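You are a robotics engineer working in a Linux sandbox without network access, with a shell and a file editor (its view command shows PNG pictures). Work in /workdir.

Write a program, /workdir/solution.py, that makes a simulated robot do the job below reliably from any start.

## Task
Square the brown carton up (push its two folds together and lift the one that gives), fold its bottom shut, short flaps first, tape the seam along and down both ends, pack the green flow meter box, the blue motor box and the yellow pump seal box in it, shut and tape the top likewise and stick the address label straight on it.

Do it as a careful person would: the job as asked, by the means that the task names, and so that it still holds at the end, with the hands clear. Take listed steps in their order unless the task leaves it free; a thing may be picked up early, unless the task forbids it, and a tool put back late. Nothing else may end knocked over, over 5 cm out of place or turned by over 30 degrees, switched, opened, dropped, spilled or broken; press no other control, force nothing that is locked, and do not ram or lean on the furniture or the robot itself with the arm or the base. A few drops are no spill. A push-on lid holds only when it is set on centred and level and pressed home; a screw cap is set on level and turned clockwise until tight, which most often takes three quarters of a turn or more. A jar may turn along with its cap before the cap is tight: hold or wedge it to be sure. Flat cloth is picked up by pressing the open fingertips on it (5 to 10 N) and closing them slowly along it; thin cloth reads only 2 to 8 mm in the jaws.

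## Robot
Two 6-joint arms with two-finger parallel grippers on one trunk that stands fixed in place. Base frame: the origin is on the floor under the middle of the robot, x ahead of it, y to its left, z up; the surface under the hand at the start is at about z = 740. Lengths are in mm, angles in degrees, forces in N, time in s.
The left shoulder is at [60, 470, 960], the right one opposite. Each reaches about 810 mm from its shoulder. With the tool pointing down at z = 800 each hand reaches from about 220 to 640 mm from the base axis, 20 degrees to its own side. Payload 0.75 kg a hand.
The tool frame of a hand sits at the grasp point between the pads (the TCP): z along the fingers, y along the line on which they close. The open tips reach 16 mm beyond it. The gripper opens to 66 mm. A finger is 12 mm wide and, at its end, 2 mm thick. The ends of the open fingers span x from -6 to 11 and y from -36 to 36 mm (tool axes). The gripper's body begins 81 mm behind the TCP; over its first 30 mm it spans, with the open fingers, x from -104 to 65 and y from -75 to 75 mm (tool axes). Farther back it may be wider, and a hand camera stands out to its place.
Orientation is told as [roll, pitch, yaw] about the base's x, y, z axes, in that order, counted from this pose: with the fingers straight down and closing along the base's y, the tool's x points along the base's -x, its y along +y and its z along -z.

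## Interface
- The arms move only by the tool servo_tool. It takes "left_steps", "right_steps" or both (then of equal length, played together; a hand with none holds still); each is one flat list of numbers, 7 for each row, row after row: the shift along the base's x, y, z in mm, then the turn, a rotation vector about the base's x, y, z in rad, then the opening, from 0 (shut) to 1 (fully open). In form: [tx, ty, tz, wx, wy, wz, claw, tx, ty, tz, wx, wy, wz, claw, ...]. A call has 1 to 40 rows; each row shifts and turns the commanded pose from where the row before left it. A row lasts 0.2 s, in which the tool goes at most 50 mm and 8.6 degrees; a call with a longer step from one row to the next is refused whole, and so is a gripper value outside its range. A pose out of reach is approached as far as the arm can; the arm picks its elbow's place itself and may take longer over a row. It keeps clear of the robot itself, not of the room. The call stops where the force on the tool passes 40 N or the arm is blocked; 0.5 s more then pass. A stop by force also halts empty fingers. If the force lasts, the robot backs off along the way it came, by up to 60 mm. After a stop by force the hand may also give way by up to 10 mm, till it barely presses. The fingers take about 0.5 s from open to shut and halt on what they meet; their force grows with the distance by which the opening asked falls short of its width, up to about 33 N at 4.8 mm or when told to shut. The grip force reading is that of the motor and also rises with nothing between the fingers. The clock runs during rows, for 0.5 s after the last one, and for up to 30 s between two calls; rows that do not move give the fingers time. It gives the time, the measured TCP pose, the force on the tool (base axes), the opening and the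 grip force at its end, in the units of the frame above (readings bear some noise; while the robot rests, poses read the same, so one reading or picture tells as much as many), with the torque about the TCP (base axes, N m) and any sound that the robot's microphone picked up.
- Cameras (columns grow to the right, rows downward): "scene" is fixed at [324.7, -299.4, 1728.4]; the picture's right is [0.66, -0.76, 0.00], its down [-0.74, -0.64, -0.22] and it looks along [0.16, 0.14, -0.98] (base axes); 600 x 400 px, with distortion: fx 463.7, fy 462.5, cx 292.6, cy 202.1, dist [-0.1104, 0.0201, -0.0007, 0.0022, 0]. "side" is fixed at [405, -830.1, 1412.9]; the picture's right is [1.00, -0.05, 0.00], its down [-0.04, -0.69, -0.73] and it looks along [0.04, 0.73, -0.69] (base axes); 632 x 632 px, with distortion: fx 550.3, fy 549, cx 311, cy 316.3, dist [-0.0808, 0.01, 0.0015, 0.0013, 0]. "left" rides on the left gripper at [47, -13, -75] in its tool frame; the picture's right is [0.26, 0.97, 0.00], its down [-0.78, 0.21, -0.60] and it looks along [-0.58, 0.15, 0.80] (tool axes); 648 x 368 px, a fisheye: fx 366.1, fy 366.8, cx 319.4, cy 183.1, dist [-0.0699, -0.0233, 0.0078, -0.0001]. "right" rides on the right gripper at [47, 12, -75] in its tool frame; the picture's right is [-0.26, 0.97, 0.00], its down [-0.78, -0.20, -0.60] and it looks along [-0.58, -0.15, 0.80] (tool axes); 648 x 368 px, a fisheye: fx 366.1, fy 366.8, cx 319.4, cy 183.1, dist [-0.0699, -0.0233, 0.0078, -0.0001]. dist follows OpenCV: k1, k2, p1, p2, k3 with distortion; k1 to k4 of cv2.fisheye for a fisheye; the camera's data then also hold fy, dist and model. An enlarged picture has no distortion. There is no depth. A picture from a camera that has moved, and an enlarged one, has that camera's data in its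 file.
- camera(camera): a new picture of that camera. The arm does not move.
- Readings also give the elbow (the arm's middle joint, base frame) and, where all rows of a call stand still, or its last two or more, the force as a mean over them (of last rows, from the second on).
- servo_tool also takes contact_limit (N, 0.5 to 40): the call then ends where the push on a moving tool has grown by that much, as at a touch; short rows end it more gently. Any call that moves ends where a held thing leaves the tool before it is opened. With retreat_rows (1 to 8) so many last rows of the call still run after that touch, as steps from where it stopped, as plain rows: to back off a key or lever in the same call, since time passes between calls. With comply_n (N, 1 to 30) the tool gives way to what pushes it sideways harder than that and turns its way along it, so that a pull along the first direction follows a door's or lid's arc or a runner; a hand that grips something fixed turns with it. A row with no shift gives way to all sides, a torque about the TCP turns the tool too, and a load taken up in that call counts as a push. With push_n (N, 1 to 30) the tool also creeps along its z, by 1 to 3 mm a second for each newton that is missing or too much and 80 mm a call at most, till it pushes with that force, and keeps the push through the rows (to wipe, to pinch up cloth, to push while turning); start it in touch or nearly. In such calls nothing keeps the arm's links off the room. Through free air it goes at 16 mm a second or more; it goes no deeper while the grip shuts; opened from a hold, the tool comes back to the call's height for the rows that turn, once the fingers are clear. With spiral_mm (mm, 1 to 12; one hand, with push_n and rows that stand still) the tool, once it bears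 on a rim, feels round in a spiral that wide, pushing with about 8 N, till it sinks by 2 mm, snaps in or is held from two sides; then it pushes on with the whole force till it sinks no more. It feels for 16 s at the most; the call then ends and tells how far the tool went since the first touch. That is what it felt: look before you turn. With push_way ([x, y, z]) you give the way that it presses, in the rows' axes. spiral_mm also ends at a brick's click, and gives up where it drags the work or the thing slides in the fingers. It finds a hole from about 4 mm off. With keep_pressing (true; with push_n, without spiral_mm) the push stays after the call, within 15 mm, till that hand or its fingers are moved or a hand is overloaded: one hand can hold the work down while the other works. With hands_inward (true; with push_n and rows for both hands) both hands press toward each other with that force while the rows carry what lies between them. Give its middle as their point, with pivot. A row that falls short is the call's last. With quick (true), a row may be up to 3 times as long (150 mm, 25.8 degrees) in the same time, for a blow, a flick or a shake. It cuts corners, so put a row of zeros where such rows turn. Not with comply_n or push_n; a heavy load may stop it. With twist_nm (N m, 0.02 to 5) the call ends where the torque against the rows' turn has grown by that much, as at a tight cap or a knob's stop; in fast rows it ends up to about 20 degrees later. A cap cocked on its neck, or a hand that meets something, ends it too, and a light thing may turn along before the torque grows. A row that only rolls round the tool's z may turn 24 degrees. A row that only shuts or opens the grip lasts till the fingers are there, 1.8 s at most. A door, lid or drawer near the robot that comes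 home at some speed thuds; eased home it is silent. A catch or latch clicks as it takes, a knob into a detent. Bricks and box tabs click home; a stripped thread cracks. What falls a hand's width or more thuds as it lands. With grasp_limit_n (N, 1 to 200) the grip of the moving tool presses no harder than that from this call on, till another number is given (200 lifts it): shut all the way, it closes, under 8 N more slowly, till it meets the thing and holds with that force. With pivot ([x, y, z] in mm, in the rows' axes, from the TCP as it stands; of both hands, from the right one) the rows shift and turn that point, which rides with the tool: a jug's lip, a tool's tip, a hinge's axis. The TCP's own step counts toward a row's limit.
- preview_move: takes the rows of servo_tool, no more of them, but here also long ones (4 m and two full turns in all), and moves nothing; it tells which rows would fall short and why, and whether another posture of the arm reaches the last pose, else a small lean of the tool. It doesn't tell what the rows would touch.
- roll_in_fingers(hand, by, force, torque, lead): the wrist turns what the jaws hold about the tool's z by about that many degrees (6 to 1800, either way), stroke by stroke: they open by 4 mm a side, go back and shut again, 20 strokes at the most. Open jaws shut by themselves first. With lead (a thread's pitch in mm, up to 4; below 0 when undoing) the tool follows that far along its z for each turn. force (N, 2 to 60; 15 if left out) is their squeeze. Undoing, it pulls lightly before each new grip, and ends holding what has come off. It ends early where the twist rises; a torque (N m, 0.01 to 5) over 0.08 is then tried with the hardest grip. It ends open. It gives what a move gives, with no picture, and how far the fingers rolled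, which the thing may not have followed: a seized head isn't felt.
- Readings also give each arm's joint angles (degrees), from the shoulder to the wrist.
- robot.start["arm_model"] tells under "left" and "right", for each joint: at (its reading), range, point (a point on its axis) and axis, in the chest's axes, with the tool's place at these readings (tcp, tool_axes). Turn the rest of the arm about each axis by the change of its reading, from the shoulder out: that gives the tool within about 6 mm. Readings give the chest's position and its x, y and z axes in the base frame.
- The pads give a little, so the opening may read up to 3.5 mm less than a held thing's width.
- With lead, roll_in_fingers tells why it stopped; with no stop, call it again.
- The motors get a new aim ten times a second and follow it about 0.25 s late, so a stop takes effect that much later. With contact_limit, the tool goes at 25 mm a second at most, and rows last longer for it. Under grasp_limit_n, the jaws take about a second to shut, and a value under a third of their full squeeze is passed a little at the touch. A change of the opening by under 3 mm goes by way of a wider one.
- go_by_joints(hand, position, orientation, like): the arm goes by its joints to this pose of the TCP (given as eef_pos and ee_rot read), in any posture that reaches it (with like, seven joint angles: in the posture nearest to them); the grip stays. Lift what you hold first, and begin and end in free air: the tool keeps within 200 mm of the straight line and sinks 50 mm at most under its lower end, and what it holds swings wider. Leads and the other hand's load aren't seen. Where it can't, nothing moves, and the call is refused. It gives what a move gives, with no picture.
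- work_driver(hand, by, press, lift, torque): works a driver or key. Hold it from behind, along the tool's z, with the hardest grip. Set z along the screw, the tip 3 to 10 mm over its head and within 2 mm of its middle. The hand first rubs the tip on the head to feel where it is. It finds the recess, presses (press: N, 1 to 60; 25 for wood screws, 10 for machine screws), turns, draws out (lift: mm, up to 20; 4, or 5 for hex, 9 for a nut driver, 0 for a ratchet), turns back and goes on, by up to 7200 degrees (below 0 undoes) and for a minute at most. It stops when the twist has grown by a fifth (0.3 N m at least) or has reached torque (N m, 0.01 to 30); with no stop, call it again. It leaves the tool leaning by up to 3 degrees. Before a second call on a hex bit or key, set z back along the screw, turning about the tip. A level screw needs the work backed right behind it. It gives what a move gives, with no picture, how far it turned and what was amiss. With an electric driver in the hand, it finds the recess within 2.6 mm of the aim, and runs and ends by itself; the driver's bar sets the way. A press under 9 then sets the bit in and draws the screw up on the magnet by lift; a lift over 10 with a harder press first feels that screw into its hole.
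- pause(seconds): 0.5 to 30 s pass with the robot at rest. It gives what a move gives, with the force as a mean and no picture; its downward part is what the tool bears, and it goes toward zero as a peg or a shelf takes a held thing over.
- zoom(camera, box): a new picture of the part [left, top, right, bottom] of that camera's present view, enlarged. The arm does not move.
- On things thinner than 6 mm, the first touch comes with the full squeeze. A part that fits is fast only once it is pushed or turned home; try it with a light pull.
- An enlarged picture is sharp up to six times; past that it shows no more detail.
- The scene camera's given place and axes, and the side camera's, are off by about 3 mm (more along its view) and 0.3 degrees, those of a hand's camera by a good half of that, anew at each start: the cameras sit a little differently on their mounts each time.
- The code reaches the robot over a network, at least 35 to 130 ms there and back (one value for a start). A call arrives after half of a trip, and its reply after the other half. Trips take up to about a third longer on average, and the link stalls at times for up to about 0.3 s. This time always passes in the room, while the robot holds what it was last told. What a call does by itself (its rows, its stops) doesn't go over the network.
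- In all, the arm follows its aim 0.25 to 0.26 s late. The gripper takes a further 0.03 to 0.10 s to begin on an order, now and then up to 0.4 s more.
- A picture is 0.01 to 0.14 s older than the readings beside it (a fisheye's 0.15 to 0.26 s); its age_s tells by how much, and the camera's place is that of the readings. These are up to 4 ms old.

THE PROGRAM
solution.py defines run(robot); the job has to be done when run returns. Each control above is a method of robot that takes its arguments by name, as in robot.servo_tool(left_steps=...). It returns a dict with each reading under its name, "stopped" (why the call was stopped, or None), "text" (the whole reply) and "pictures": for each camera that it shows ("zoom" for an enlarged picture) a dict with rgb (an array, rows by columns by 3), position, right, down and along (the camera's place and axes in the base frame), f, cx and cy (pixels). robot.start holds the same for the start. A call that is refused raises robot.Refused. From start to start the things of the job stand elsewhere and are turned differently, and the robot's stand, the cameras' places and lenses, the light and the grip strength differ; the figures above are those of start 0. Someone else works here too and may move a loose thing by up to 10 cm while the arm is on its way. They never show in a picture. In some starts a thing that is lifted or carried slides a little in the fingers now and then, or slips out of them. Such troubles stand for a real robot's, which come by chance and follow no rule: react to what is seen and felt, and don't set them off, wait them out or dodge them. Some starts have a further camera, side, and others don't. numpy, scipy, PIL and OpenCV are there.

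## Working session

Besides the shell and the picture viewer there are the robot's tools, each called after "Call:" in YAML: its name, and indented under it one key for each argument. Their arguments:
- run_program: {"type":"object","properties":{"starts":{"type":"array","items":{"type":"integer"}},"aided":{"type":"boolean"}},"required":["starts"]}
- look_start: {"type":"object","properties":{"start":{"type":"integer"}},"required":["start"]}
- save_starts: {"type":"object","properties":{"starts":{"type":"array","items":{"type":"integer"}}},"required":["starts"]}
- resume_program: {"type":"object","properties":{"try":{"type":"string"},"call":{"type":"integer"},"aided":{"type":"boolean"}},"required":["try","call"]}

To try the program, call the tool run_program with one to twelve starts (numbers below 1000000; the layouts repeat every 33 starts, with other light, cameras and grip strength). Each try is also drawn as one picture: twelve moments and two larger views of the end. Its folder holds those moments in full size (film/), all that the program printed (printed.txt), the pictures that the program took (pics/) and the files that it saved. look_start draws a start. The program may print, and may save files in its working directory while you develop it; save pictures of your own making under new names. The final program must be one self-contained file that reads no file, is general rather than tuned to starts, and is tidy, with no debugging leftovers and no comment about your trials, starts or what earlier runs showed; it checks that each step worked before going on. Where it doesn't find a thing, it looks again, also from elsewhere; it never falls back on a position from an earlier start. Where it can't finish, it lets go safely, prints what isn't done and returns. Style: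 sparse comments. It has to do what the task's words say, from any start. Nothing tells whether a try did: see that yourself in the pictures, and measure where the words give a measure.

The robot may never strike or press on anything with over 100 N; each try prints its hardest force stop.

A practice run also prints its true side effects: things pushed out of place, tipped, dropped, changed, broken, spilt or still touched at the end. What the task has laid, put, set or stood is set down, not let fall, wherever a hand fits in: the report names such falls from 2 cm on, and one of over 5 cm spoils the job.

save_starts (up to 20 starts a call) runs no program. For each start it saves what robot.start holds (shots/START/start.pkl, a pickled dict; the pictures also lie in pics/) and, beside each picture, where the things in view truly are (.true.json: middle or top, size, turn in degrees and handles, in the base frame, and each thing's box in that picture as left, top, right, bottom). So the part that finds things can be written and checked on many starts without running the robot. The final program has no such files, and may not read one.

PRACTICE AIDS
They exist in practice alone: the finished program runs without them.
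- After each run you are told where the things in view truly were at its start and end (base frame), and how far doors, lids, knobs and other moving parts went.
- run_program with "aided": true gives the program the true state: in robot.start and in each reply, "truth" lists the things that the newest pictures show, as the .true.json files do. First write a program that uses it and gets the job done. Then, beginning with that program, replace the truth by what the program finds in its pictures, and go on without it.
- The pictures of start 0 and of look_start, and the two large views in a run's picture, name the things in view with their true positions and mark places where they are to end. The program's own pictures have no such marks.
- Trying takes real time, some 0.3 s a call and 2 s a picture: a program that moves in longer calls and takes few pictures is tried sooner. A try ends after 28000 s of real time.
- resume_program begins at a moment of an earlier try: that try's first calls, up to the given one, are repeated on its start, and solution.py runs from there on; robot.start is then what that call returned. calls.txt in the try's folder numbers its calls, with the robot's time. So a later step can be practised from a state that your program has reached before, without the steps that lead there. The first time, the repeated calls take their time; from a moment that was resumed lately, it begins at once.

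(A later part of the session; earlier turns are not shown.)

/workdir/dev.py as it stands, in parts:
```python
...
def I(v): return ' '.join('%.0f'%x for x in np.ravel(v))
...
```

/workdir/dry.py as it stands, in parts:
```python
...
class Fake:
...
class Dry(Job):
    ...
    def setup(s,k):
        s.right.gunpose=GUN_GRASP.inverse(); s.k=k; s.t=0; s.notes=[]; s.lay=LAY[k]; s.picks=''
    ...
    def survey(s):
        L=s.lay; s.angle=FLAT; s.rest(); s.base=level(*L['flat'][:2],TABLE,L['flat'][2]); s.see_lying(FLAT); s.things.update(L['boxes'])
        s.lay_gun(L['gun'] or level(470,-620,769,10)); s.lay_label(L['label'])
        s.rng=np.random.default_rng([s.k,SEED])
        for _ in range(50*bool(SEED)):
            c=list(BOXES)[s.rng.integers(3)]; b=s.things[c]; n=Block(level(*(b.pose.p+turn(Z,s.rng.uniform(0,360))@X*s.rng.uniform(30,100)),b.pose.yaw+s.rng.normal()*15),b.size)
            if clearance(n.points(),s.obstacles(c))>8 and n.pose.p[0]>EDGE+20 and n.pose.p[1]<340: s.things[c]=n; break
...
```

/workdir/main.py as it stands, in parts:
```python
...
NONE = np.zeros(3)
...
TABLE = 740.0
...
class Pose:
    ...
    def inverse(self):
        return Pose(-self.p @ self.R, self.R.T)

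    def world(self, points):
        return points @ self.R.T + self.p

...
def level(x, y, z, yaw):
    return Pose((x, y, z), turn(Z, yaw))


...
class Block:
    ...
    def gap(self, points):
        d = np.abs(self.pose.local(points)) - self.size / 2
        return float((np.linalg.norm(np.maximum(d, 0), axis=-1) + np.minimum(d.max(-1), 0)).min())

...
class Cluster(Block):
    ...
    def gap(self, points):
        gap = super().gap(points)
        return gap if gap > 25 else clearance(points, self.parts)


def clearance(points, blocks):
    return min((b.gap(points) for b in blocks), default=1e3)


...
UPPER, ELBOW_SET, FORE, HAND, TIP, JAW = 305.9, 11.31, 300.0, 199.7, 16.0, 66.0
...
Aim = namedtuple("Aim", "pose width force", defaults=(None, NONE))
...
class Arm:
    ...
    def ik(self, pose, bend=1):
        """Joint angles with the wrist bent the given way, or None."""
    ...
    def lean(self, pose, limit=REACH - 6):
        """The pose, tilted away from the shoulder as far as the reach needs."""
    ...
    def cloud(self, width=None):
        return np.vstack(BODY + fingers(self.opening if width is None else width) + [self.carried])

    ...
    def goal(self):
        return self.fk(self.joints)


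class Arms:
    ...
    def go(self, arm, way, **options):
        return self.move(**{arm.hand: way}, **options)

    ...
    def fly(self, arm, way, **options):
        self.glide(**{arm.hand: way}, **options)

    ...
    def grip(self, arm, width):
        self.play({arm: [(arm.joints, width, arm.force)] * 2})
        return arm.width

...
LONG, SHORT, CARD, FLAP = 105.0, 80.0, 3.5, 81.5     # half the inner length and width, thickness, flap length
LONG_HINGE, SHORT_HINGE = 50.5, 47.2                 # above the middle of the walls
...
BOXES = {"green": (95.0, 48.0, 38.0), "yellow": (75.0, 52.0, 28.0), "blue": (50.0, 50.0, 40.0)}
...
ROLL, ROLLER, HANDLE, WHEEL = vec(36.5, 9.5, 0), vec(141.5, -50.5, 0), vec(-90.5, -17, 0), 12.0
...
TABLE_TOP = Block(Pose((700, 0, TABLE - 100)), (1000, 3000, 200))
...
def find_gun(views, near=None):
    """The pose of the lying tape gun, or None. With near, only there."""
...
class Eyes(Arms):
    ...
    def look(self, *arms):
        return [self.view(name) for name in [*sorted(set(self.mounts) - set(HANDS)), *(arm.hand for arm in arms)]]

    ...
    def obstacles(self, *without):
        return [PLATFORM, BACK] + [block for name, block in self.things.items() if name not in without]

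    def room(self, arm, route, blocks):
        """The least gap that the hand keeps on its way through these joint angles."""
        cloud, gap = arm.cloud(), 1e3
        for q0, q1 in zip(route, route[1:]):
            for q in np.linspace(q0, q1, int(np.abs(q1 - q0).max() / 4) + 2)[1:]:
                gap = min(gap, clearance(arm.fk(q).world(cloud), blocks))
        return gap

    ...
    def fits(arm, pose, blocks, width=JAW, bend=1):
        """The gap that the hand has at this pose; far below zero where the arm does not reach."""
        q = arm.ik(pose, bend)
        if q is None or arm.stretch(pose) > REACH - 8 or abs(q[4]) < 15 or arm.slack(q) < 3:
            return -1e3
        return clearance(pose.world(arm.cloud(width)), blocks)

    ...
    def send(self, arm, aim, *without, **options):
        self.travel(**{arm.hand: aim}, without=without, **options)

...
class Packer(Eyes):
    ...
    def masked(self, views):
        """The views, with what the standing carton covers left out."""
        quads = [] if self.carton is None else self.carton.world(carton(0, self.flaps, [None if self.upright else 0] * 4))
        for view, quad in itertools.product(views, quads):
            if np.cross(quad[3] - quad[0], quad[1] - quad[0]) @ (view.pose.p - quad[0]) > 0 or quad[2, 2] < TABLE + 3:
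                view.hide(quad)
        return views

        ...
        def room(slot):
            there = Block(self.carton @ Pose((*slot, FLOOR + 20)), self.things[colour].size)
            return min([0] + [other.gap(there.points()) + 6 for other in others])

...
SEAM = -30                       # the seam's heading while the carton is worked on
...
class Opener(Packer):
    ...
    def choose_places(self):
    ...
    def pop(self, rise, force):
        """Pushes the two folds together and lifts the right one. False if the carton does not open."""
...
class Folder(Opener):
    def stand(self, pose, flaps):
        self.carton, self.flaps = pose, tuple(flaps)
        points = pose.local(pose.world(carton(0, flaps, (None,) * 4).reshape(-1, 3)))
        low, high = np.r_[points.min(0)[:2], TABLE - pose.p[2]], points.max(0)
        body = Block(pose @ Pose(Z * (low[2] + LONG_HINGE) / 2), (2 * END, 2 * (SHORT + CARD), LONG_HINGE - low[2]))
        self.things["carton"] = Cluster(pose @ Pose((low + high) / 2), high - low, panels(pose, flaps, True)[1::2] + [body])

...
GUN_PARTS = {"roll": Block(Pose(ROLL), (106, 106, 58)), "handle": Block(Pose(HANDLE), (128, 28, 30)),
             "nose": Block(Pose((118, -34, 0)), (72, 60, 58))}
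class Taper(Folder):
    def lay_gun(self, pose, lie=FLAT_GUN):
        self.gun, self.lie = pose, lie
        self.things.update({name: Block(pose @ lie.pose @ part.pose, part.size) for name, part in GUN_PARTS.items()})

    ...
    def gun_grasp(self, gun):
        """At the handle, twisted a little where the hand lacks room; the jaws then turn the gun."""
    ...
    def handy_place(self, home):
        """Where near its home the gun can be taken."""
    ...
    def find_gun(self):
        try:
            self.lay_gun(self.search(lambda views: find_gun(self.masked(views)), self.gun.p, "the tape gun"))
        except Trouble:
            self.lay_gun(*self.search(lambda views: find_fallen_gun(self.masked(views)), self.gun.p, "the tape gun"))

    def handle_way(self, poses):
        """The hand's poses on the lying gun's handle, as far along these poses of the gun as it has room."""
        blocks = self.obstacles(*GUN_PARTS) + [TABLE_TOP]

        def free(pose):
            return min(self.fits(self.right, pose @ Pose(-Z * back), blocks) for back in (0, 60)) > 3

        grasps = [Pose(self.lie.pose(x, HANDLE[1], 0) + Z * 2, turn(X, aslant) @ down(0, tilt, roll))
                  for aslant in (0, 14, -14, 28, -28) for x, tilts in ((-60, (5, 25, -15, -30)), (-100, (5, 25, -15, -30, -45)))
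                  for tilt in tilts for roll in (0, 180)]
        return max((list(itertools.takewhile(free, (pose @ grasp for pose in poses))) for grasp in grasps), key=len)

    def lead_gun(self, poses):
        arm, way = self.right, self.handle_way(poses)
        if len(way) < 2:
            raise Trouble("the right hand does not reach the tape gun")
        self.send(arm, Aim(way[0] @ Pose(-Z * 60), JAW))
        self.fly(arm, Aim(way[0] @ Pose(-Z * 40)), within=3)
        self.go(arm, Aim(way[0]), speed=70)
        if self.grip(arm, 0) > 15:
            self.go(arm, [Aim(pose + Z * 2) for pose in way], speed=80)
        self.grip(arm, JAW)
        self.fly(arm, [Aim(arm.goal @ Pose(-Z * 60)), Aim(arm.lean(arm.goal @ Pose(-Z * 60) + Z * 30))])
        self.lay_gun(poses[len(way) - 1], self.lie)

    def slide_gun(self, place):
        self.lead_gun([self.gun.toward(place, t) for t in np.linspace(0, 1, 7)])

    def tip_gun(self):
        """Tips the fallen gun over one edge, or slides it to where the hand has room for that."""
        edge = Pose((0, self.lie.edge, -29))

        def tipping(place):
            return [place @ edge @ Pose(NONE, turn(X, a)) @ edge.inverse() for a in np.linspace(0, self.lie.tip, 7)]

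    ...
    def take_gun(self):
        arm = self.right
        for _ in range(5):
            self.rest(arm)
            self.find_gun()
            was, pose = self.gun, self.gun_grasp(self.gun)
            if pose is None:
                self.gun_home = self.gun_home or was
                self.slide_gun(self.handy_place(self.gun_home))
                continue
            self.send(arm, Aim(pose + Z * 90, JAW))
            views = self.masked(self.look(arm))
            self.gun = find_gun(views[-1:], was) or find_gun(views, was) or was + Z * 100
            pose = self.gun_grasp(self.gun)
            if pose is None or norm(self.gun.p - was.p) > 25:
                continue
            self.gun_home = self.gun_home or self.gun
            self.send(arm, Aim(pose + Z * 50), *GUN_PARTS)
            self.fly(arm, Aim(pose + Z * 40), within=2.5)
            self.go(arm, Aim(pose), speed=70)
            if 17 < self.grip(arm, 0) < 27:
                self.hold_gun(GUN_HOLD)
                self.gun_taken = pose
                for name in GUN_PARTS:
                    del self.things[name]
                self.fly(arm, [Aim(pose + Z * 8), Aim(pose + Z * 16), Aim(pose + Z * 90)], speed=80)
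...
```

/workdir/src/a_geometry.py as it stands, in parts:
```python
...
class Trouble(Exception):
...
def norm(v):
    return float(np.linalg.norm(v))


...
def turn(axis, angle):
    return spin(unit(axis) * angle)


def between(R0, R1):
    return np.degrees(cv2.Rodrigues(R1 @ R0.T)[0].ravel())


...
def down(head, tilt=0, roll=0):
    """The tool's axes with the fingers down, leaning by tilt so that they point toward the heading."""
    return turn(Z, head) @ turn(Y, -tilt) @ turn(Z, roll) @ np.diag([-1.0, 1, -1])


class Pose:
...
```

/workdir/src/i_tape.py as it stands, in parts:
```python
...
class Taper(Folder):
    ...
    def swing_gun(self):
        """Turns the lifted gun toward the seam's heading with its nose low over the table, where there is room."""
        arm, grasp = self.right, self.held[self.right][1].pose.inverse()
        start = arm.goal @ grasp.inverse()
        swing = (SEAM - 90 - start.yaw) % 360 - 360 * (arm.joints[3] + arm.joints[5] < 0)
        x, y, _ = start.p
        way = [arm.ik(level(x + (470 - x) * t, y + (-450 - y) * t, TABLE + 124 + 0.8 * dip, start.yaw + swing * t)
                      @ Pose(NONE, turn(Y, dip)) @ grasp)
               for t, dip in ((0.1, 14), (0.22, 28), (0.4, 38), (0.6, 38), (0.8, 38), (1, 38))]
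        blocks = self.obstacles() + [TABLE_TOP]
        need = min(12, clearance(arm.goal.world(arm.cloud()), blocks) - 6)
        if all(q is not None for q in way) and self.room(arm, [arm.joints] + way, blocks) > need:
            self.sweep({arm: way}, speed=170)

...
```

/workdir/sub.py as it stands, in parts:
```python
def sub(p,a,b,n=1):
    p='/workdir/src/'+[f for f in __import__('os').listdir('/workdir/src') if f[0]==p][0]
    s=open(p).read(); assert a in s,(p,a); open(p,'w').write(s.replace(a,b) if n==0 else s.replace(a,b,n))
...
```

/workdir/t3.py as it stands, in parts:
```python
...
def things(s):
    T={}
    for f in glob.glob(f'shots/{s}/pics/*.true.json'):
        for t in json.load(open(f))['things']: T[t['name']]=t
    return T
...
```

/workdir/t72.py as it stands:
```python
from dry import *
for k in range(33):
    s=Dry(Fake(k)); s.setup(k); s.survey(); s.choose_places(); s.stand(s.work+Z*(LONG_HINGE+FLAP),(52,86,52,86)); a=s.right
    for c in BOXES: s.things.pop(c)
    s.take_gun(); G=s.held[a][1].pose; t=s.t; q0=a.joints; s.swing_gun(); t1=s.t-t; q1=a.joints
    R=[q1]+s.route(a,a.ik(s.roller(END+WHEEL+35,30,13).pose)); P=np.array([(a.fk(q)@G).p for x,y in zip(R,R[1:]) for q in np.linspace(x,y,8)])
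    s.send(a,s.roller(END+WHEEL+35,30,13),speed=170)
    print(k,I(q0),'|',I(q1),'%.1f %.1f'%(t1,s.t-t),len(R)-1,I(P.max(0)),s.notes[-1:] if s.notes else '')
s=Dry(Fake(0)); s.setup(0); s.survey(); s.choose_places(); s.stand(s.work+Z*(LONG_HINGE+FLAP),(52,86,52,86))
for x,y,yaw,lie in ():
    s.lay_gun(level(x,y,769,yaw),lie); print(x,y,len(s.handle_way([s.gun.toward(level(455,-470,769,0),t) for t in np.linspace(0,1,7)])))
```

```bash
cd /workdir && cat > e1.py <<'EOF'
from sub import *
between('i','    def handle_way(self, poses):','    def slide_gun(self, place):','''    def handle_way(self, poses):
        """The hand's poses on the lying gun's handle, as far along these poses of the gun as it has room."""
        arm, blocks = self.right, self.obstacles(*GUN_PARTS) + [TABLE_TOP]

        def followed(grasp):
            way = []
            for pose in (pose @ grasp for pose in poses):
                if min(self.fits(arm, pose @ Pose(-Z * back), blocks) for back in (0, 60)) <= 3:
                    break
                if way and np.abs(arm.ik(pose) - arm.ik(way[-1])).max() > 70:
                    break
                way.append(pose)
            return way

        holds = [(x, tilt) for x in (-60, -100) for tilt in (5, 25, -15, -30)] + [(-100, -45)]
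        return max((followed(Pose(self.lie.pose(x, HANDLE[1], 0) + Z * 2, turn(X, aslant) @ down(0, tilt, roll)))
                    for aslant in (0, 14, -14, 28, -28) for x, tilt in holds for roll in (0, 180)), key=len)

    def lead_gun(self, poses):
        arm, way = self.right, self.handle_way(poses)
        if len(way) < 2:
            raise Trouble("the right hand does not reach the tape gun")
        self.send(arm, Aim(way[0] @ Pose(-Z * 60), JAW))
        self.fly(arm, Aim(way[0] @ Pose(-Z * 40)), within=3)
        self.go(arm, Aim(way[0]), speed=70)
        try:
            if self.grip(arm, 0) > 15:
                self.go(arm, [Aim(pose + Z * 2) for pose in way], speed=80)
        finally:
            self.grip(arm, JAW)
        self.fly(arm, [Aim(arm.goal @ Pose(-Z * 60)), Aim(arm.lean(arm.goal @ Pose(-Z * 60) + Z * 30))])
        self.lay_gun(poses[len(way) - 1], self.lie)

''')
sub('i','''            if pose is None:
                self.gun_home = self.gun_home or was
                self.slide_gun(self.handy_place(self.gun_home))
                continue
            self.send(arm, Aim(pose + Z * 90, JAW))
            views = self.masked(self.look(arm))
            self.gun = find_gun(views[-1:], was) or find_gun(views, was) or was + Z * 100
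            pose = self.gun_grasp(self.gun)
            if pose is None or norm(self.gun.p - was.p) > 25:
                continue
            self.gun_home = self.gun_home or self.gun
''','''            if pose:
                self.send(arm, Aim(pose + Z * 90, JAW))
                views = self.masked(self.look(arm))
                now = find_gun(views[-1:], was) or find_gun(views, was)
                if now is None or norm(now.p - was.p) > 25:
                    continue
                self.lay_gun(now)
                pose = self.gun_grasp(now)
            self.gun_home = self.gun_home or self.gun
            if pose is None:
                self.slide_gun(self.handy_place(self.gun_home))
                continue
''')
EOF
./py e1.py && ./mk && grep -n "class Pose" -A60 src/a_geometry.py | head -90; cat sub.py
```

```text
78:class Pose:
79-    def __init__(self, p, R=np.eye(3)):
80-        self.p, self.R = np.array(p, float), R
81-        self.u, self.v, self.w = R.T
82-
83-    def __call__(self, u, v=0, w=0):
84-        return self.p + self.R @ (u, v, w)
85-
86-    def __matmul__(self, other):
87-        return Pose(self(*other.p), self.R @ other.R)
88-
89-    def __add__(self, shift):
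90-        return Pose(self.p + shift, self.R)
91-
92-    def __sub__(self, shift):
93-        return Pose(self.p - shift, self.R)
94-
95-    @property
96-    def yaw(self):
97-        return heading(self.u)
98-
99-    def inverse(self):
100-        return Pose(-self.p @ self.R, self.R.T)
101-
102-    def world(self, points):
103-        return points @ self.R.T + self.p
104-
105-    def local(self, points):
106-        return (points - self.p) @ self.R
107-
108-    def toward(self, other, t):
109-        return Pose(self.p + (other.p - self.p) * t, spin(between(self.R, other.R) * t) @ self.R)
110-
111-
112-def level(x, y, z, yaw):
113-    return Pose((x, y, z), turn(Z, yaw))
114-
115-
116-def nudge(x):
117-    return Pose(x[:3], spin(x[3:6]))
118-
119-
120-def cuboid(size, middle=NONE):
121-    face = vec([-1, -1, 1], [1, -1, 1], [1, 1, 1], [-1, 1, 1])
122-    return np.array([np.roll(face * (1, 1, s), k, 1) for k in range(3) for s in (1, -1)]) * size / 2 + middle
123-
124-
125-def frustum(low, high, n):
126-    """Points through the solid between two rectangles, each given as (x0, x1, y0, y1, z)."""
127-    return np.array([(x, y, r[4]) for r in np.linspace(low, high, n[2])
128-                     for x in np.linspace(r[0], r[1], n[0]) for y in np.linspace(r[2], r[3], n[1])])
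129-
130-
131-class Block:
132-    def __init__(self, pose, size):
133-        self.pose, self.size = pose, np.array(size, float)
134-
135-    def gap(self, points):
136-        d = np.abs(self.pose.local(points)) - self.size / 2
137-        return float((np.linalg.norm(np.maximum(d, 0), axis=-1) + np.minimum(d.max(-1), 0)).min())
138-
def sub(p,a,b,n=1):
    p='/workdir/src/'+[f for f in __import__('os').listdir('/workdir/src') if f[0]==p][0]
    s=open(p).read(); assert a in s,(p,a); open(p,'w').write(s.replace(a,b) if n==0 else s.replace(a,b,n))
def between(p,a,b,new):
    p='/workdir/src/'+[f for f in __import__('os').listdir('/workdir/src') if f[0]==p][0]
    s=open(p).read(); i=s.index(a); j=s.index(b,i) if b else len(s); open(p,'w').write(s[:i]+new+s[j:])
```

```bash
cd /workdir && cat dry.py | head -80; cat dev.py | head -120
```

```text
from dev import *
import dev
LAY=pickle.load(open('/workdir/lay.pkl','rb'))
def parts(a):
    n=[('rail',(-22,28,-76,76,-110,-78)),('cube',(28,62,-24,24,-96,-74)),('mount',(-114,-60,-27,27,-132,-94)),('arm',(-70,-22,-20,20,-138,-115)),('wrist',(-33,33,-33,33,-230,-110))]
    o={k:Block(a.pose@Pose(np.reshape(v,(3,2)).mean(1)),np.diff(np.reshape(v,(3,2))).ravel()) for k,v in n}; w=a.opening/2
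    for z in (4,-20,-44,-66):
        t=min(1,(16-z)/72)
        for sg in(1,-1): o[f'fin{z}{sg}']=Block(a.pose@Pose((0,sg*(w+1+14*t),z)),(12+44*t,2+28*t,24))
    if len(a.carried) and a.weight:
        G=a.pose@a.gunpose; o.update({k:Block(G@p.pose,p.size*(.9,.9,1)) for k,p in GUN_PARTS.items()})
    return o
def hands(a,b):
    A,B=parts(a),parts(b); PA={k:v.points() for k,v in A.items()}; PB={k:v.points() for k,v in B.items()}
    return min((min(A[i].gap(PB[j]),B[j].gap(PA[i])),f':{i[:5]}/{j[:5]}') for i in A for j in B if norm(A[i].pose.p-B[j].pose.p)<200) if any(norm(x.pose.p-y.pose.p)<200 for x in A.values() for y in B.values()) else (99,'')
main.find_gun=lambda views,near=None:near
SEED=int(os.environ.get('S',0))
class Fake:
    Refused=ValueError
    def __init__(s,k): s.start=pickle.load(open(f'/workdir/shots/{k}/start.pkl','rb'))
class Dry(Job):
    verbose=False
    def setup(s,k):
        s.right.gunpose=GUN_GRASP.inverse(); s.k=k; s.t=0; s.notes=[]; s.lay=LAY[k]; s.picks=''
    def caller(s):
        st=sys._getframe(2)
        while st.f_back and st.f_code.co_name in('move','go','glide','fly','sweep','travel','send','grip','rest','play','hop'): st=st.f_back
        return f'{st.f_code.co_name}:{st.f_lineno}'
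    def play(s,tracks,**o):
        n=len(next(iter(tracks.values()))); s.t+=n*.2+.6; worst={}
        for i in range(n):
            for a,t in tracks.items():
                a.command(t[i][0],t[i][2]); a.q=t[i][0]; a.told=a.fk(a.q); a.width=a.opening=t[i][1]
            if i%2 and i<n-1: continue
            for a in tracks:
                P=a.pose.world(a.cloud()); b=s.left if a is s.right else s.right
                G={k:x.gap(P) for k,x in {**s.things,'plat':PLATFORM,'back':BACK,'table':TABLE_TOP}.items() if k!='unknown'}
                
                if norm(a.pose.p-b.pose.p)<450 and os.environ.get('H'):
                    g,nm=hands(a,b); G['hand'+nm]=g-6
                for k,g in G.items(): worst[a.hand[0]+'-'+k]=min(g,worst.get(a.hand[0]+'-'+k,1e3))
        c=s.caller(); f=c.split(':')[0]
        bad={k:round(g) for k,g in worst.items() if g<2 and not('carton' in k and f not in('take_label','pick','take_gun','return_gun','bend_wrist','clear_space','carry','pack','line_up','shut')) and not('table' in k and g>-2.5)
             and not(f in('pick','put','release','slide') and k[2:] in BOXES and (g>-2 or n==2)) and not(f in('take_gun','put_gun','slide_gun') and k[2:] in('handle','table'))}
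        if bad: s.notes.append(f'{c} {bad}')
        if s.verbose: print(c,n,*[f'{a.hand[0]} {I(a.pose.p)} q {I(a.q)} |' for a in tracks],bad or '')
        s.heard='snap' if f=='lay_strip' and s.carton.local(s.right.pose(*s.right.nose))[0]<-215 else 'rip'*9
        return True
    def grip(s,a,w):
        super().grip(a,w); f=sys._getframe(1); n=f.f_code.co_name
        if n=='pick': s.picks+=f" {a.hand[0].upper()}{f.f_locals['colour'][0]}{pitch_of(f.f_locals['grasp']):.0f}"
        return {'pick':lambda:girth(f.f_locals['box'],f.f_locals['grasp'])-1.5,'take_gun':lambda:22,'lift_by_flap':lambda:3}.get(n,lambda:w)()
    def hop(s,a,q): a.q=q; a.told=a.fk(q); a.anchor()
    def wait(s,t): s.t+=t
    def look(s,*a): return []
    def search(s,finder,where,what): return {'the tape gun':getattr(s,'gun',None),'the label':getattr(s,'label',None)}[what]
    def see_box(s,c,v): return s.things[c]
    def see_gun(s,*a): return 0
    def stuck_label(s): return s.carton@LABEL_PLACE
    def label_in_hand(s,h): return Pose(NONE)
    def see_carton(s,*a,**k): pass
    def fit_carton(s,v): return main.Fit(None,1,1000),s.carton
    def approach_lying(s,**aims): s.travel(**aims)
    def taped(s,b,glare=True): return glare
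    def see_lying(s,*angles,arms=()):
        s.angle=18 if angles==(FLAT,18) else s.angle if len(angles)==4 else 87 if 86 in angles else FLAT; s.things['carton']=lying_block(s.base,s.angle)
    def survey(s):
        L=s.lay; s.angle=FLAT; s.rest(); s.base=level(*L['flat'][:2],TABLE,L['flat'][2]); s.see_lying(FLAT); s.things.update(L['boxes'])
        s.lay_gun(L['gun'] or level(470,-620,769,10)); s.lay_label(L['label'])
        s.rng=np.random.default_rng([s.k,SEED])
        for _ in range(50*bool(SEED)):
            c=list(BOXES)[s.rng.integers(3)]; b=s.things[c]; n=Block(level(*(b.pose.p+turn(Z,s.rng.uniform(0,360))@X*s.rng.uniform(30,100)),b.pose.yaw+s.rng.normal()*15),b.size)
            if clearance(n.points(),s.obstacles(c))>8 and n.pose.p[0]>EDGE+20 and n.pose.p[1]<340: s.things[c]=n; break
    def plan_packing(s,c):
        p=super().plan_packing(c)
        if p: s.picks+=' [%.0f]'%min(s.fits(s.right,p.place@p.grasp+Z*up,s.obstacles(c,'carton')+panels(s.carton,s.flaps),p.opening) for up in(0,25,50))
        return p
    def put(s,a,place,*r):
        s.picks+='>'+I(place.p[:2]).replace(' ',','); c=s.held[a][0]; super().put(a,place,*r)
        if SEED: b=s.things[c]; s.things[c]=Block(level(*(b.pose.p+s.rng.normal(size=3)*(3,3,0)),b.pose.yaw+s.rng.normal()*3),b.size)
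import sys,os,glob,pickle,time,traceback
sys.path.insert(0,'/workdir')
os.environ.setdefault('OMP_NUM_THREADS','1')
import numpy as np, cv2
import main
from main import *
np.set_printoptions(precision=1,suppress=True,linewidth=200)
def I(v): return ' '.join('%.0f'%x for x in np.ravel(v))
def log(*a):
    with open('log.txt','a') as f: print(*a,file=f)
class Proxy:
    def __init__(s,r): s.r=r; s.n=0; s.last=r.start; s.truth={}; s.fresh={}; s.t=r.start['t']; s.hook=None
    def __getattr__(s,k):
        if k in('Refused','start'): return getattr(s.r,k)
        def f(**kw):
            s.n+=1; o=getattr(s.r,k)(**kw)
            if 'left_width' in o: s.last=o; s.t=o['t']
            s.fresh={t['name'].replace('brown carton ','').replace('brown carton','C'):t for t in o.get('truth',[])}; s.truth.update(s.fresh)
            return o
        return f
def key(L): return np.array([L['t'],*L['left_eef_pos'],*L['right_eef_pos']])
def slim(v):
    w=copy.copy(v); w.maps={}; w.hue=w.strength=w.light=w.redness=None; w.clear=v.clear.astype(np.uint8); return w
def fat(w):
    v=View(w.name,w.data,w.grey); v.__dict__.update({k:x for k,x in w.__dict__.items() if x is not None and k!='maps'}); v.clear=w.clear.astype(np.float32); return v
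def true_gun(T,w):
    g=T['red tape gun']; d=unit(np.array(g['centre'])-g['handles'][0]); z=unit(w-d*(w@d)); x=turn(z,-10.4)@d
    return Pose(g['centre'],np.column_stack([x,np.cross(z,x),z]))
class DevMixin:
    quiet=False
    def tstr(s):
        T=s.robot.fresh; o=[]
        if 'C' in T and 'back wall' in T:
            c=(np.array(T['C']['centre'])+T['back wall']['centre'])/2; o.append(f"c {I(c)} y{T['C']['yaw']:.0f} t{T['C']['tilt']}")
        elif 'C' in T: o.append(f"C {I(T['C']['centre'])} y{T['C']['yaw']:.0f}")
        for k in sorted(T):
            if 'now' in T[k] and (('flap' in k and abs(T[k]['now'])>2) or k=='left wall'): o.append(''.join(w[0] for w in k.split()[:2])+'=%.0f'%T[k]['now'])
        if s.carton and 'red tape gun' in T and s.right in s.held and s.held[s.right][0]=='gun' and 'C' in T and 'back wall' in T and T['red tape gun']['tilt']>60:
            B=level(*c,wrap(T['C']['yaw']+30,180)-30); E=s.right.pose@s.held[s.right][1].pose; G=true_gun(T,E.w)
            f=lambda G,B:I([*(B.local(G(*ROLLER))-(0,0,TOP)),np.degrees(np.arctan2(G.u@B.u,-G.u[2])),np.degrees(np.arcsin(G.w[2]))])
            o=[x for x in o if not x.endswith('=90') and x[:2]!='lw']+['G',f(G,B),'est',f(E,s.carton)]
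        for k in T:
            if 'label' in k and 'feeder' not in k and s.left in s.held and s.held[s.left][0]=='label': o=[x for x in o if not x.endswith('=90') and x[:2]!='lw']+['LB',I(T[k]['centre']),'y%.0f t%.0f'%(T[k]['yaw'],T[k]['tilt'])]
        return ' '.join(o)
    def play(s,tracks,**o):
        goal={a:a.fk(t[-1][0]) for a,t in tracks.items()}
        if s.robot.t-getattr(s,'t0',0)>450: raise SystemError('stage too long')
        try: ok=super().play(tracks,**o)
        finally:
            st=sys._getframe(1)
            while st.f_back and st.f_code.co_name in('move','go','glide','fly','sweep','travel','send','grip','touch','rest','play') or st.f_code.co_filename.endswith('dev.py'): st=st.f_back
            log(f"#{s.robot.n} {s.robot.t:.0f}s {st.f_code.co_name}:{st.f_lineno}",*[f"{a.hand[0].upper()} {I(goal[a].p)} e {I(a.pose.p-goal[a].p)} r{norm(between(goal[a].R,a.pose.R)):.0f} w{a.width:.0f} f{norm(vec(*s.robot.last[a.hand+'_force'])):.0f}"+(f" F {I(tracks[a][-1][2])}" if norm(tracks[a][-1][2]) else '')+' |' for a in tracks],s.tstr(),'STOP '+s.robot.last['stopped'][:150] if s.robot.last['stopped'] else '',*re.findall('heard.*',s.robot.last['text']))
        return ok
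    def view(s,name):
        v=super().view(name); os.makedirs('views',exist_ok=True)
        v.est=dict(carton=s.carton,flaps=getattr(s,'flaps',None),right=s.right.pose,left=s.left.pose,held={a.hand:h for a,h in s.held.items()})
        pickle.dump((slim(v),s.robot.fresh),open(f'views/{s.robot.n:03d}_{name}.pkl','wb')); return v
    def fit_carton(s,views):
        t=time.process_time(); f,p=super().fit_carton(views); log('  fit',sys._getframe(1).f_code.co_name,'%.2f %.0f'%(f.share,f.length),I(f.x),'%.1fs'%(time.process_time()-t),'|',s.tstr()); return f,p
    def see_lying(s,*a):
        super().see_lying(*a); log('  lying',I([*s.base.p[:2],s.base.yaw,s.angle]),'|',s.tstr())
    def unrolled(s):
        r=super().unrolled(); log('  rips',r); return r
    def see_gun(s):
        r=super().see_gun(); log('  see_gun',r,'%.0f'%(GUN_GRASP.p[0]-s.held[s.right][1].pose.inverse().p[0]),s.tstr()); return r
    def roll(s,*a,**k):
        if getattr(s,'inject','')==('top' if s.upright else 'bottom'):
            s.inject=''; s.grip(s.right,27); s.wait(.5); s.grip(s.right,0); log('INJECTED')
        return super().roll(*a,**k)
    def label_in_hand(s,h):
        r=super().label_in_hand(h); log('  label in hand',r and I([*r.p,r.yaw])); return r
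    def stuck_label(s):
        r=super().stuck_label(); log('  stuck label',r and I([*s.carton.local(r.p),r.yaw-s.carton.yaw])); return r
    def uncovered(s,*a):
        r=super().uncovered(*a); r and log('  uncovered',a[0]); return r
    def taped(s,*a,**k):
        r=super().taped(*a,**k); log('  taped',r); return r
    def lay_strip(s):
        r=super().lay_strip(); log('  stuck',r); return r
    def mark(s,name):
        s.wait(.5); r=s.robot; s.robot=None
        pickle.dump((s.__dict__,r.n,name),open('/workdir/st/'+'_'.join('%.1f'%x for x in key(r.last))+'.pk2','wb')); s.robot=r
        s.t0=r.t; log('MARK',name,r.n,'t %.0f'%r.t)
    @classmethod
    def begin(cls,robot):
        r=Proxy(robot)
        if robot.start['t']==0:
            s=cls(r)
            for l in open('/workdir/inject.txt'):
                k,what=l.split()
                if norm(vec(*pickle.load(open(f'/workdir/shots/{k}/start.pkl','rb'))['left_eef_pos'])-robot.start['left_eef_pos'])<1: s.inject=what
            return s,None
        f=min(glob.glob('/workdir/st/*.pk2'),key=lambda f:np.abs(np.array([float(x) for x in os.path.basename(f)[:-4].split('_')])-key(robot.start)).sum())
        s=cls.__new__(cls); s.__dict__,r.n,name=pickle.load(open(f,'rb')); s.robot=r; s.__dict__.setdefault('gun_home',None); s.__dict__.setdefault('doubted',None); s.__dict__.setdefault('last_carried',None); s.__dict__.setdefault('strips',[]); s.__dict__.setdefault('leeway',dict.fromkeys(BOXES,-2)); s.__dict__.setdefault('pushed',{'long','short'}); s.t0=r.t; s.carton and s.stand(s.carton,s.flaps); log('RESUME',name,f,key(robot.start)); return s,name
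def views_of(run,lo=0,hi=999):
    V=[]; T={}
    for f in sorted(glob.glob(f'/workdir/runs/{run}/views/*.pkl')):
        if lo<=int(os.path.basename(f)[:3])<=hi:
            w,t=pickle.load(open(f,'rb')); v=fat(w); v.n=int(os.path.basename(f)[:3]); v.truth=t; V.append(v); T.update(t)
    return V,T
def draw(v,M=(),box=None,rad=200,size=400,mask=True):
    im=v.data['rgb'][:,:,::-1].copy(); k=1; o=np.zeros(2)
    if mask: im[v.clear<.5]=(im[v.clear<.5]*.6+(70,0,0)).astype(np.uint8)
    if box is not None:
        c=v.project(np.array([box],float))[0]; r=rad*v.data['f']/norm(np.array(box)-v.pose.p); k=size/(2*r); o=c-r
        im=cv2.warpAffine(im,np.array([[k,0,-k*o[0]],[0,k,-k*o[1]]]),(size,size),flags=cv2.INTER_CUBIC)
    for Q,_ in M:
        for poly in v.project(rims(Q)).reshape(len(Q),-1,2): cv2.polylines(im,[((poly-o)*k*8).astype(np.int32)],True,(255,0,255),1,cv2.LINE_AA,3)
    return im
from lib import sheet
```

```bash
cd /workdir && cat > t73.py <<'EOF'
from dry import *
k=20
s=Dry(Fake(k)); s.setup(k); s.survey(); s.choose_places(); s.stand(s.work+Z*(LONG_HINGE+FLAP),(52,86,52,86)); a=s.right
for c in BOXES: s.things.pop(c)
s.take_gun(); arm=a; grasp=s.held[arm][1].pose.inverse(); start=arm.goal@grasp.inverse()
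print(I(start.p),start.yaw,I(arm.joints),s.notes)
swing = (SEAM - 90 - start.yaw) % 360 - 360 * (arm.joints[3] + arm.joints[5] < 0)
x,y,_=start.p
blocks = s.obstacles() + [TABLE_TOP]
print('need',min(12, clearance(arm.goal.world(arm.cloud()), blocks) - 6),swing)
for f in (1,2,3):
  print(f)
  for t,dip in ((0.1, 14), (0.22, 28), (0.4, 38), (0.6, 38), (0.8, 38), (1, 38)):
    P=level(x + (470 - x) * min(1,t*f), y + (-450 - y) * t, TABLE + 124 + 0.8 * dip, start.yaw + swing * t)@ Pose(NONE, turn(Y, dip)) @ grasp
    q=arm.ik(P); print(t,q if q is None else I(q),[round(b.gap(P.world(arm.cloud()))) for b in blocks])
EOF
./py t73.py
```

```text
528 -487 856 2.958646523742951 -9 12 135 146 16 25 ["take_gun:1909 {'r-back': -13}"]
need 3.6730023859496868 237.04135347625703
1
0.1 -17 12 121 54 31 92 [165, 12, 181, 577, 559, 70]
0.22 -16 19 99 26 57 96 [248, 42, 137, 544, 527, 48]
0.4 -9 28 80 13 77 69 [247, 117, 95, 517, 500, 37]
0.6 -3 34 69 7 88 31 [196, 93, 94, 555, 545, 37]
0.8 5 31 73 -2 88 -7 [147, 100, 121, 569, 554, 37]
1 13 21 90 -10 78 -45 [160, 166, 74, 507, 495, 37]
2
0.1 -17 11 122 55 31 91 [160, 17, 178, 578, 560, 70]
0.22 -16 17 102 26 56 95 [237, 54, 131, 546, 528, 48]
0.4 -10 23 87 13 75 68 [224, 139, 89, 520, 504, 37]
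0.6 -3 29 77 7 85 30 [173, 114, 105, 563, 555, 37]
0.8 5 29 77 -2 87 -7 [135, 111, 119, 571, 557, 37]
1 13 21 90 -10 78 -45 [160, 166, 74, 507, 495, 37]
3
0.1 -18 10 123 56 31 90 [155, 22, 175, 578, 561, 70]
0.22 -17 15 105 27 56 94 [226, 66, 127, 547, 529, 48]
0.4 -10 21 90 13 73 68 [213, 150, 87, 522, 507, 37]
0.6 -3 29 77 7 85 30 [173, 114, 105, 563, 555, 37]
0.8 5 29 77 -2 87 -7 [135, 111, 119, 571, 557, 37]
1 13 21 90 -10 78 -45 [160, 166, 74, 507, 495, 37]
```

```bash
cd /workdir && cat >> t73.py <<'EOF'
for steps in (((0.1, 14), (0.22, 28), (0.4, 38), (0.6, 38), (0.8, 38), (1, 38)),((0.04,6),(0.1, 14), (0.22, 28), (0.4, 38), (0.6, 38), (0.8, 38), (1, 38))):
 for f in (1,2,3):
  way=[arm.ik(level(x + (470 - x) * min(1,t*f), y + (-450 - y) * t, TABLE + 124 + 0.8 * dip, start.yaw + swing * t)@ Pose(NONE, turn(Y, dip)) @ grasp) for t,dip in steps]
  print(f,[round(s.room(arm,[p,q],blocks)) for p,q in zip([arm.joints]+way,way)])
EOF
./py t73.py | tail -6
```

```text
1 [-4, 11, 37, 35, 34, 35]
2 [-2, 18, 37, 35, 35, 35]
3 [1, 24, 37, 35, 35, 35]
1 [7, 5, 11, 37, 35, 34, 35]
2 [8, 8, 18, 37, 35, 35, 35]
3 [9, 12, 24, 37, 35, 35, 35]
```

```bash
cd /workdir && cat > e2.py <<'EOF'
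from sub import *
sub('i','''        way = [arm.ik(level(x + (470 - x) * t, y + (-450 - y) * t, TABLE + 124 + 0.8 * dip, start.yaw + swing * t)
                      @ Pose(NONE, turn(Y, dip)) @ grasp)
               for t, dip in ((0.1, 14), (0.22, 28), (0.4, 38), (0.6, 38), (0.8, 38), (1, 38))]
''','''        way = [arm.ik(level(x + (470 - x) * min(1, t * (2 if x > 470 else 1)), y + (-450 - y) * t, TABLE + 124 + 0.8 * dip,
                            start.yaw + swing * t) @ Pose(NONE, turn(Y, dip)) @ grasp)
               for t, dip in ((0.04, 6), (0.1, 14), (0.22, 28), (0.4, 38), (0.6, 38), (0.8, 38), (1, 38))]
''')
EOF
grep -c "0.04, 6" src/i_tape.py; ./py e2.py; ./mk; grep -n "def take_gun" -A52 src/i_tape.py; timeout 500 ./py t72.py
```

```text
0
97:    def take_gun(self):
98-        arm = self.right
99-        for _ in range(5):
100-            self.rest(arm)
101-            self.find_gun()
102-            was, pose = self.gun, self.gun_grasp(self.gun)
103-            if pose:
104-                self.send(arm, Aim(pose + Z * 90, JAW))
105-                views = self.masked(self.look(arm))
106-                now = find_gun(views[-1:], was) or find_gun(views, was)
107-                if now is None or norm(now.p - was.p) > 25:
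108-                    continue
109-                self.lay_gun(now)
110-                pose = self.gun_grasp(now)
111-            self.gun_home = self.gun_home or self.gun
112-            if pose is None:
113-                self.slide_gun(self.handy_place(self.gun_home))
114-                continue
115-            self.send(arm, Aim(pose + Z * 50), *GUN_PARTS)
116-            self.fly(arm, Aim(pose + Z * 40), within=2.5)
117-            self.go(arm, Aim(pose), speed=70)
118-            if 17 < self.grip(arm, 0) < 27:
119-                self.hold_gun(GUN_HOLD)
120-                self.gun_taken = pose
121-                for name in GUN_PARTS:
122-                    del self.things[name]
123-                self.fly(arm, [Aim(pose + Z * 8), Aim(pose + Z * 16), Aim(pose + Z * 90)], speed=80)
124-                return
125-            self.grip(arm, JAW)
126-            self.fly(arm, Aim(pose + Z * 90))
127-        raise Trouble("the right hand does not get hold of the tape gun")
128-
129-    def swing_gun(self):
130-        """Turns the lifted gun toward the seam's heading with its nose low over the table, where there is room."""
131-        arm, grasp = self.right, self.held[self.right][1].pose.inverse()
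132-        start = arm.goal @ grasp.inverse()
133-        swing = (SEAM - 90 - start.yaw) % 360 - 360 * (arm.joints[3] + arm.joints[5] < 0)
134-        x, y, _ = start.p
135-        way = [arm.ik(level(x + (470 - x) * min(1, t * (2 if x > 470 else 1)), y + (-450 - y) * t, TABLE + 124 + 0.8 * dip,
136-                            start.yaw + swing * t) @ Pose(NONE, turn(Y, dip)) @ grasp)
137-               for t, dip in ((0.04, 6), (0.1, 14), (0.22, 28), (0.4, 38), (0.6, 38), (0.8, 38), (1, 38))]
138-        blocks = self.obstacles() + [TABLE_TOP]
139-        need = min(12, clearance(arm.goal.world(arm.cloud()), blocks) - 6)
140-        if all(q is not None for q in way) and self.room(arm, [arm.joints] + way, blocks) > need:
141-            self.sweep({arm: way}, speed=170)
142-
143-    def see_gun(self):
144-        """Finds from the left hand's picture how the gun sits in the right. False if it does not show there."""
145-        grasp = self.held[self.right][1].pose.inverse()
146-
147-        def pose(x):
148-            return self.right.pose @ grasp.inverse() @ Pose(grasp.p) @ nudge(x) @ Pose(-grasp.p)
149-
0 -45 27 108 60 57 57 | 13 22 89 -10 78 -45 7.2 10.2 1 551 -206 1105 
1 -45 8 142 89 38 44 | 13 21 89 -10 78 -45 8.0 11.0 1 551 -206 1105 
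2 -41 10 138 85 40 46 | 13 21 90 -10 78 -45 7.6 10.6 1 551 -206 1105 
3 -35 8 141 102 31 43 | 13 21 90 -10 78 -45 8.2 11.2 1 551 -206 1105 
4 -40 17 126 88 33 55 | 13 21 89 -10 78 -45 8.2 11.2 1 537 -216 1105 
5 -51 8 142 87 40 44 | 13 21 90 -10 78 -45 8.2 11.2 1 551 -206 1105 
6 -29 14 132 100 28 50 | 13 21 89 -10 78 -45 8.2 11.2 1 551 -206 1105 
7 7 4 148 -156 20 -15 | 13 21 89 -10 78 -45 5.4 8.4 1 551 -206 1105 
8 -31 10 138 136 19 30 | 13 22 89 -10 78 -45 8.4 11.4 1 551 -206 1105 
9 -30 12 135 135 17 32 | 13 21 89 -10 78 -45 8.4 11.4 1 538 -206 1105 
10 -29 4 149 126 25 31 | 13 21 90 -10 78 -45 8.4 11.4 1 551 -206 1105 
11 -19 5 146 155 19 16 | 13 21 90 -10 78 -45 8.4 11.4 1 551 -206 1105 
12 -14 7 143 111 28 40 | 13 21 90 -10 78 -45 7.6 10.6 1 551 -206 1105 
13 -23 13 134 101 29 48 | 13 22 89 -10 78 -45 7.6 10.6 1 551 -206 1105 
14 -20 8 142 153 18 18 | 13 21 90 -10 78 -45 8.4 11.4 1 537 -216 1105 
15 -33 10 138 92 35 46 | 13 21 90 -10 78 -45 7.6 10.6 1 551 -206 1105 
16 -33 10 138 99 32 45 | 13 22 89 -10 78 -45 8.2 11.2 1 551 -206 1105 
17 -31 13 133 105 26 48 | 13 22 89 -10 78 -45 8.2 11.2 1 551 -206 1105 
18 -45 8 141 86 40 44 | 13 21 90 -10 78 -45 7.6 10.6 1 551 -206 1105 
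19 -41 13 133 95 32 50 | 13 22 89 -10 78 -45 8.2 11.2 1 538 -206 1105 
20 -9 12 135 146 16 25 | 13 21 90 -10 78 -45 8.2 11.2 1 551 -206 1105 ["take_gun:1909 {'r-back': -13}"]
21 -50 16 127 80 40 54 | 13 21 90 -10 78 -45 8.2 11.2 1 551 -206 1105 
22 -41 14 131 89 35 52 | 13 22 89 -10 78 -45 8.2 11.2 1 538 -206 1105 
23 -25 9 140 108 28 42 | 13 21 89 -10 78 -45 8.0 11.0 1 551 -206 1105 
24 -41 14 131 89 35 52 | 13 22 89 -10 78 -45 8.2 11.2 1 551 -206 1105 
25 -21 2 150 142 23 23 | 13 21 90 -10 78 -45 8.4 11.4 1 551 -206 1105 
26 -49 16 127 80 40 54 | 13 21 89 -10 78 -45 8.2 11.2 1 551 -206 1105 
27 -21 11 137 114 24 42 | 13 21 90 -10 78 -45 8.2 11.2 1 551 -206 1105 
28 -41 14 131 89 35 52 | 13 21 90 -10 78 -45 8.2 11.2 1 551 -206 1105 
29 -43 12 135 89 36 49 | 13 21 89 -10 78 -45 8.2 11.2 1 551 -206 1105 
30 -43 19 123 83 35 58 | 13 21 90 -10 78 -45 8.2 11.2 1 551 -206 1105 
31 -33 14 132 83 39 50 | 13 21 90 -10 78 -45 7.6 10.6 1 551 -206 1105 
32 -30 13 132 99 29 50 | 13 22 89 -10 78 -45 8.2 11.2 1 551 -206 1105 
```

```bash
cd /workdir && cat > e3.py <<'EOF'
from sub import *
between('i','        way = [arm.ik(level(x + (470 - x) * min(1, t * (2','               for t, dip in ((0.04','''        way = [arm.ik(level(np.interp(t, (0, 0.5 if x > 470 else 1), (x, 470)), y + (-450 - y) * t,
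                            TABLE + 124 + 0.8 * dip, start.yaw + swing * t) @ Pose(NONE, turn(Y, dip)) @ grasp)
''')
EOF
./py e3.py; ./mk; for d in runs/091_*; do echo "$d: $(grep -E '^  (rips|stuck [TF]|taped)' $d/log.txt | tr -d '\n' | sed 's/  rips / /g; s/  stuck / S:/g; s/  taped / T:/g')"; done; cat devsol.py; cat stop.txt; wc -c inject.txt
```

```text
runs/091_start185:  [0] [2] [10] [2] S:True T:True T:True T:False [0, 0] [1, 2] [10] [2] S:True T:True
runs/091_start201:  [0] [2] [11] [2] S:True T:True T:True T:False [0, 0] [1, 2] [10] [2] S:True T:True
runs/091_start208:  [0] [2] [10] [1] S:True T:True T:True T:False [0, 0] [2] [8] [1, 1] S:True T:True
runs/091_start209:  [0] [2] [10] [1] S:True T:True T:True T:False [0, 0] [1, 2] [10] [2] S:True T:True
runs/091_start212:  [0] [2] [9] [1] S:True T:True T:True T:False [0, 0] [2] [9] [1, 1] S:True T:True
runs/091_start216:  [0] [2] [10] [1] S:True T:True T:True T:False [0, 0] [2] [9] [2] S:True T:True
runs/091_start217:  [0] [2] [9] [2] S:True T:True T:True T:False [0, 0] [1, 2] [10] [2] S:True T:True
runs/091_start223:  [0] [3] [8] [2] S:True T:True T:True T:False [0, 0] [1, 1, 2] [10] [1, 1] S:True T:True
runs/091_start225:  [0] [2] [10] [2] S:True T:True T:True T:False [0, 0] [1, 2] [8] [2] S:True T:True
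runs/091_start227:  [0] [2] [10] [2] S:True T:True T:True T:False [0, 0] [1, 2] [11] [1, 1] S:True T:True
runs/091_start229:  [0] [2] [9] [1] S:True T:True T:True T:False [0, 0] [1, 1] [0, 10] [1, 1] S:False [0, 0] [1, 2] [10] [2, 1] S:True T:True
runs/091_start230:  [0] [2] [9] [2] S:True T:True T:True T:False [0, 0] [2] [10] [2] S:True T:True
import sys; sys.path.insert(0,'/workdir')
from dev import *
STOP=open('/workdir/stop.txt').read().strip()
TRIES=3
NAMES='survey square stand shut1 tape1 flip pack shut2 tape2 label'.split()
class D(DevMixin,Job):
    def attempt(s,step):
        n=[]
        def f():
            try: return step()
            except (Trouble,s.robot.Refused) as e:
                w=[f'{x.name}:{x.lineno}' for x in traceback.extract_tb(e.__traceback__)][1:5]
                log('TROUBLE',repr(e)[:200],*w); print('%.0fs'%s.robot.t,str(e)[:90],w[1:3]); s.look(); n.append(1)
                if len(n)>=TRIES: raise SystemError('enough')
                raise
        return super().attempt(f)
def run(robot):
    s,name=D.begin(robot); S=[f for _,f in s.steps()]
    for n,f in list(zip(NAMES,S))[NAMES.index(name)+1 if name else 0:]:
        try: bad=s.attempt(f)
        except Exception as e:
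            log(traceback.format_exc()); print(n,repr(e)[:200],[f.lineno for f in traceback.extract_tb(e.__traceback__)][1:6]); s.look(); return
        if bad: print('GAVE UP',n); log('GAVE UP',n); return
        s.mark(n)
        if n==STOP: s.look(); return
label
0 inject.txt
```

```bash
cd /workdir && cp devsol.py solution.py
```

```text
(no output)
```

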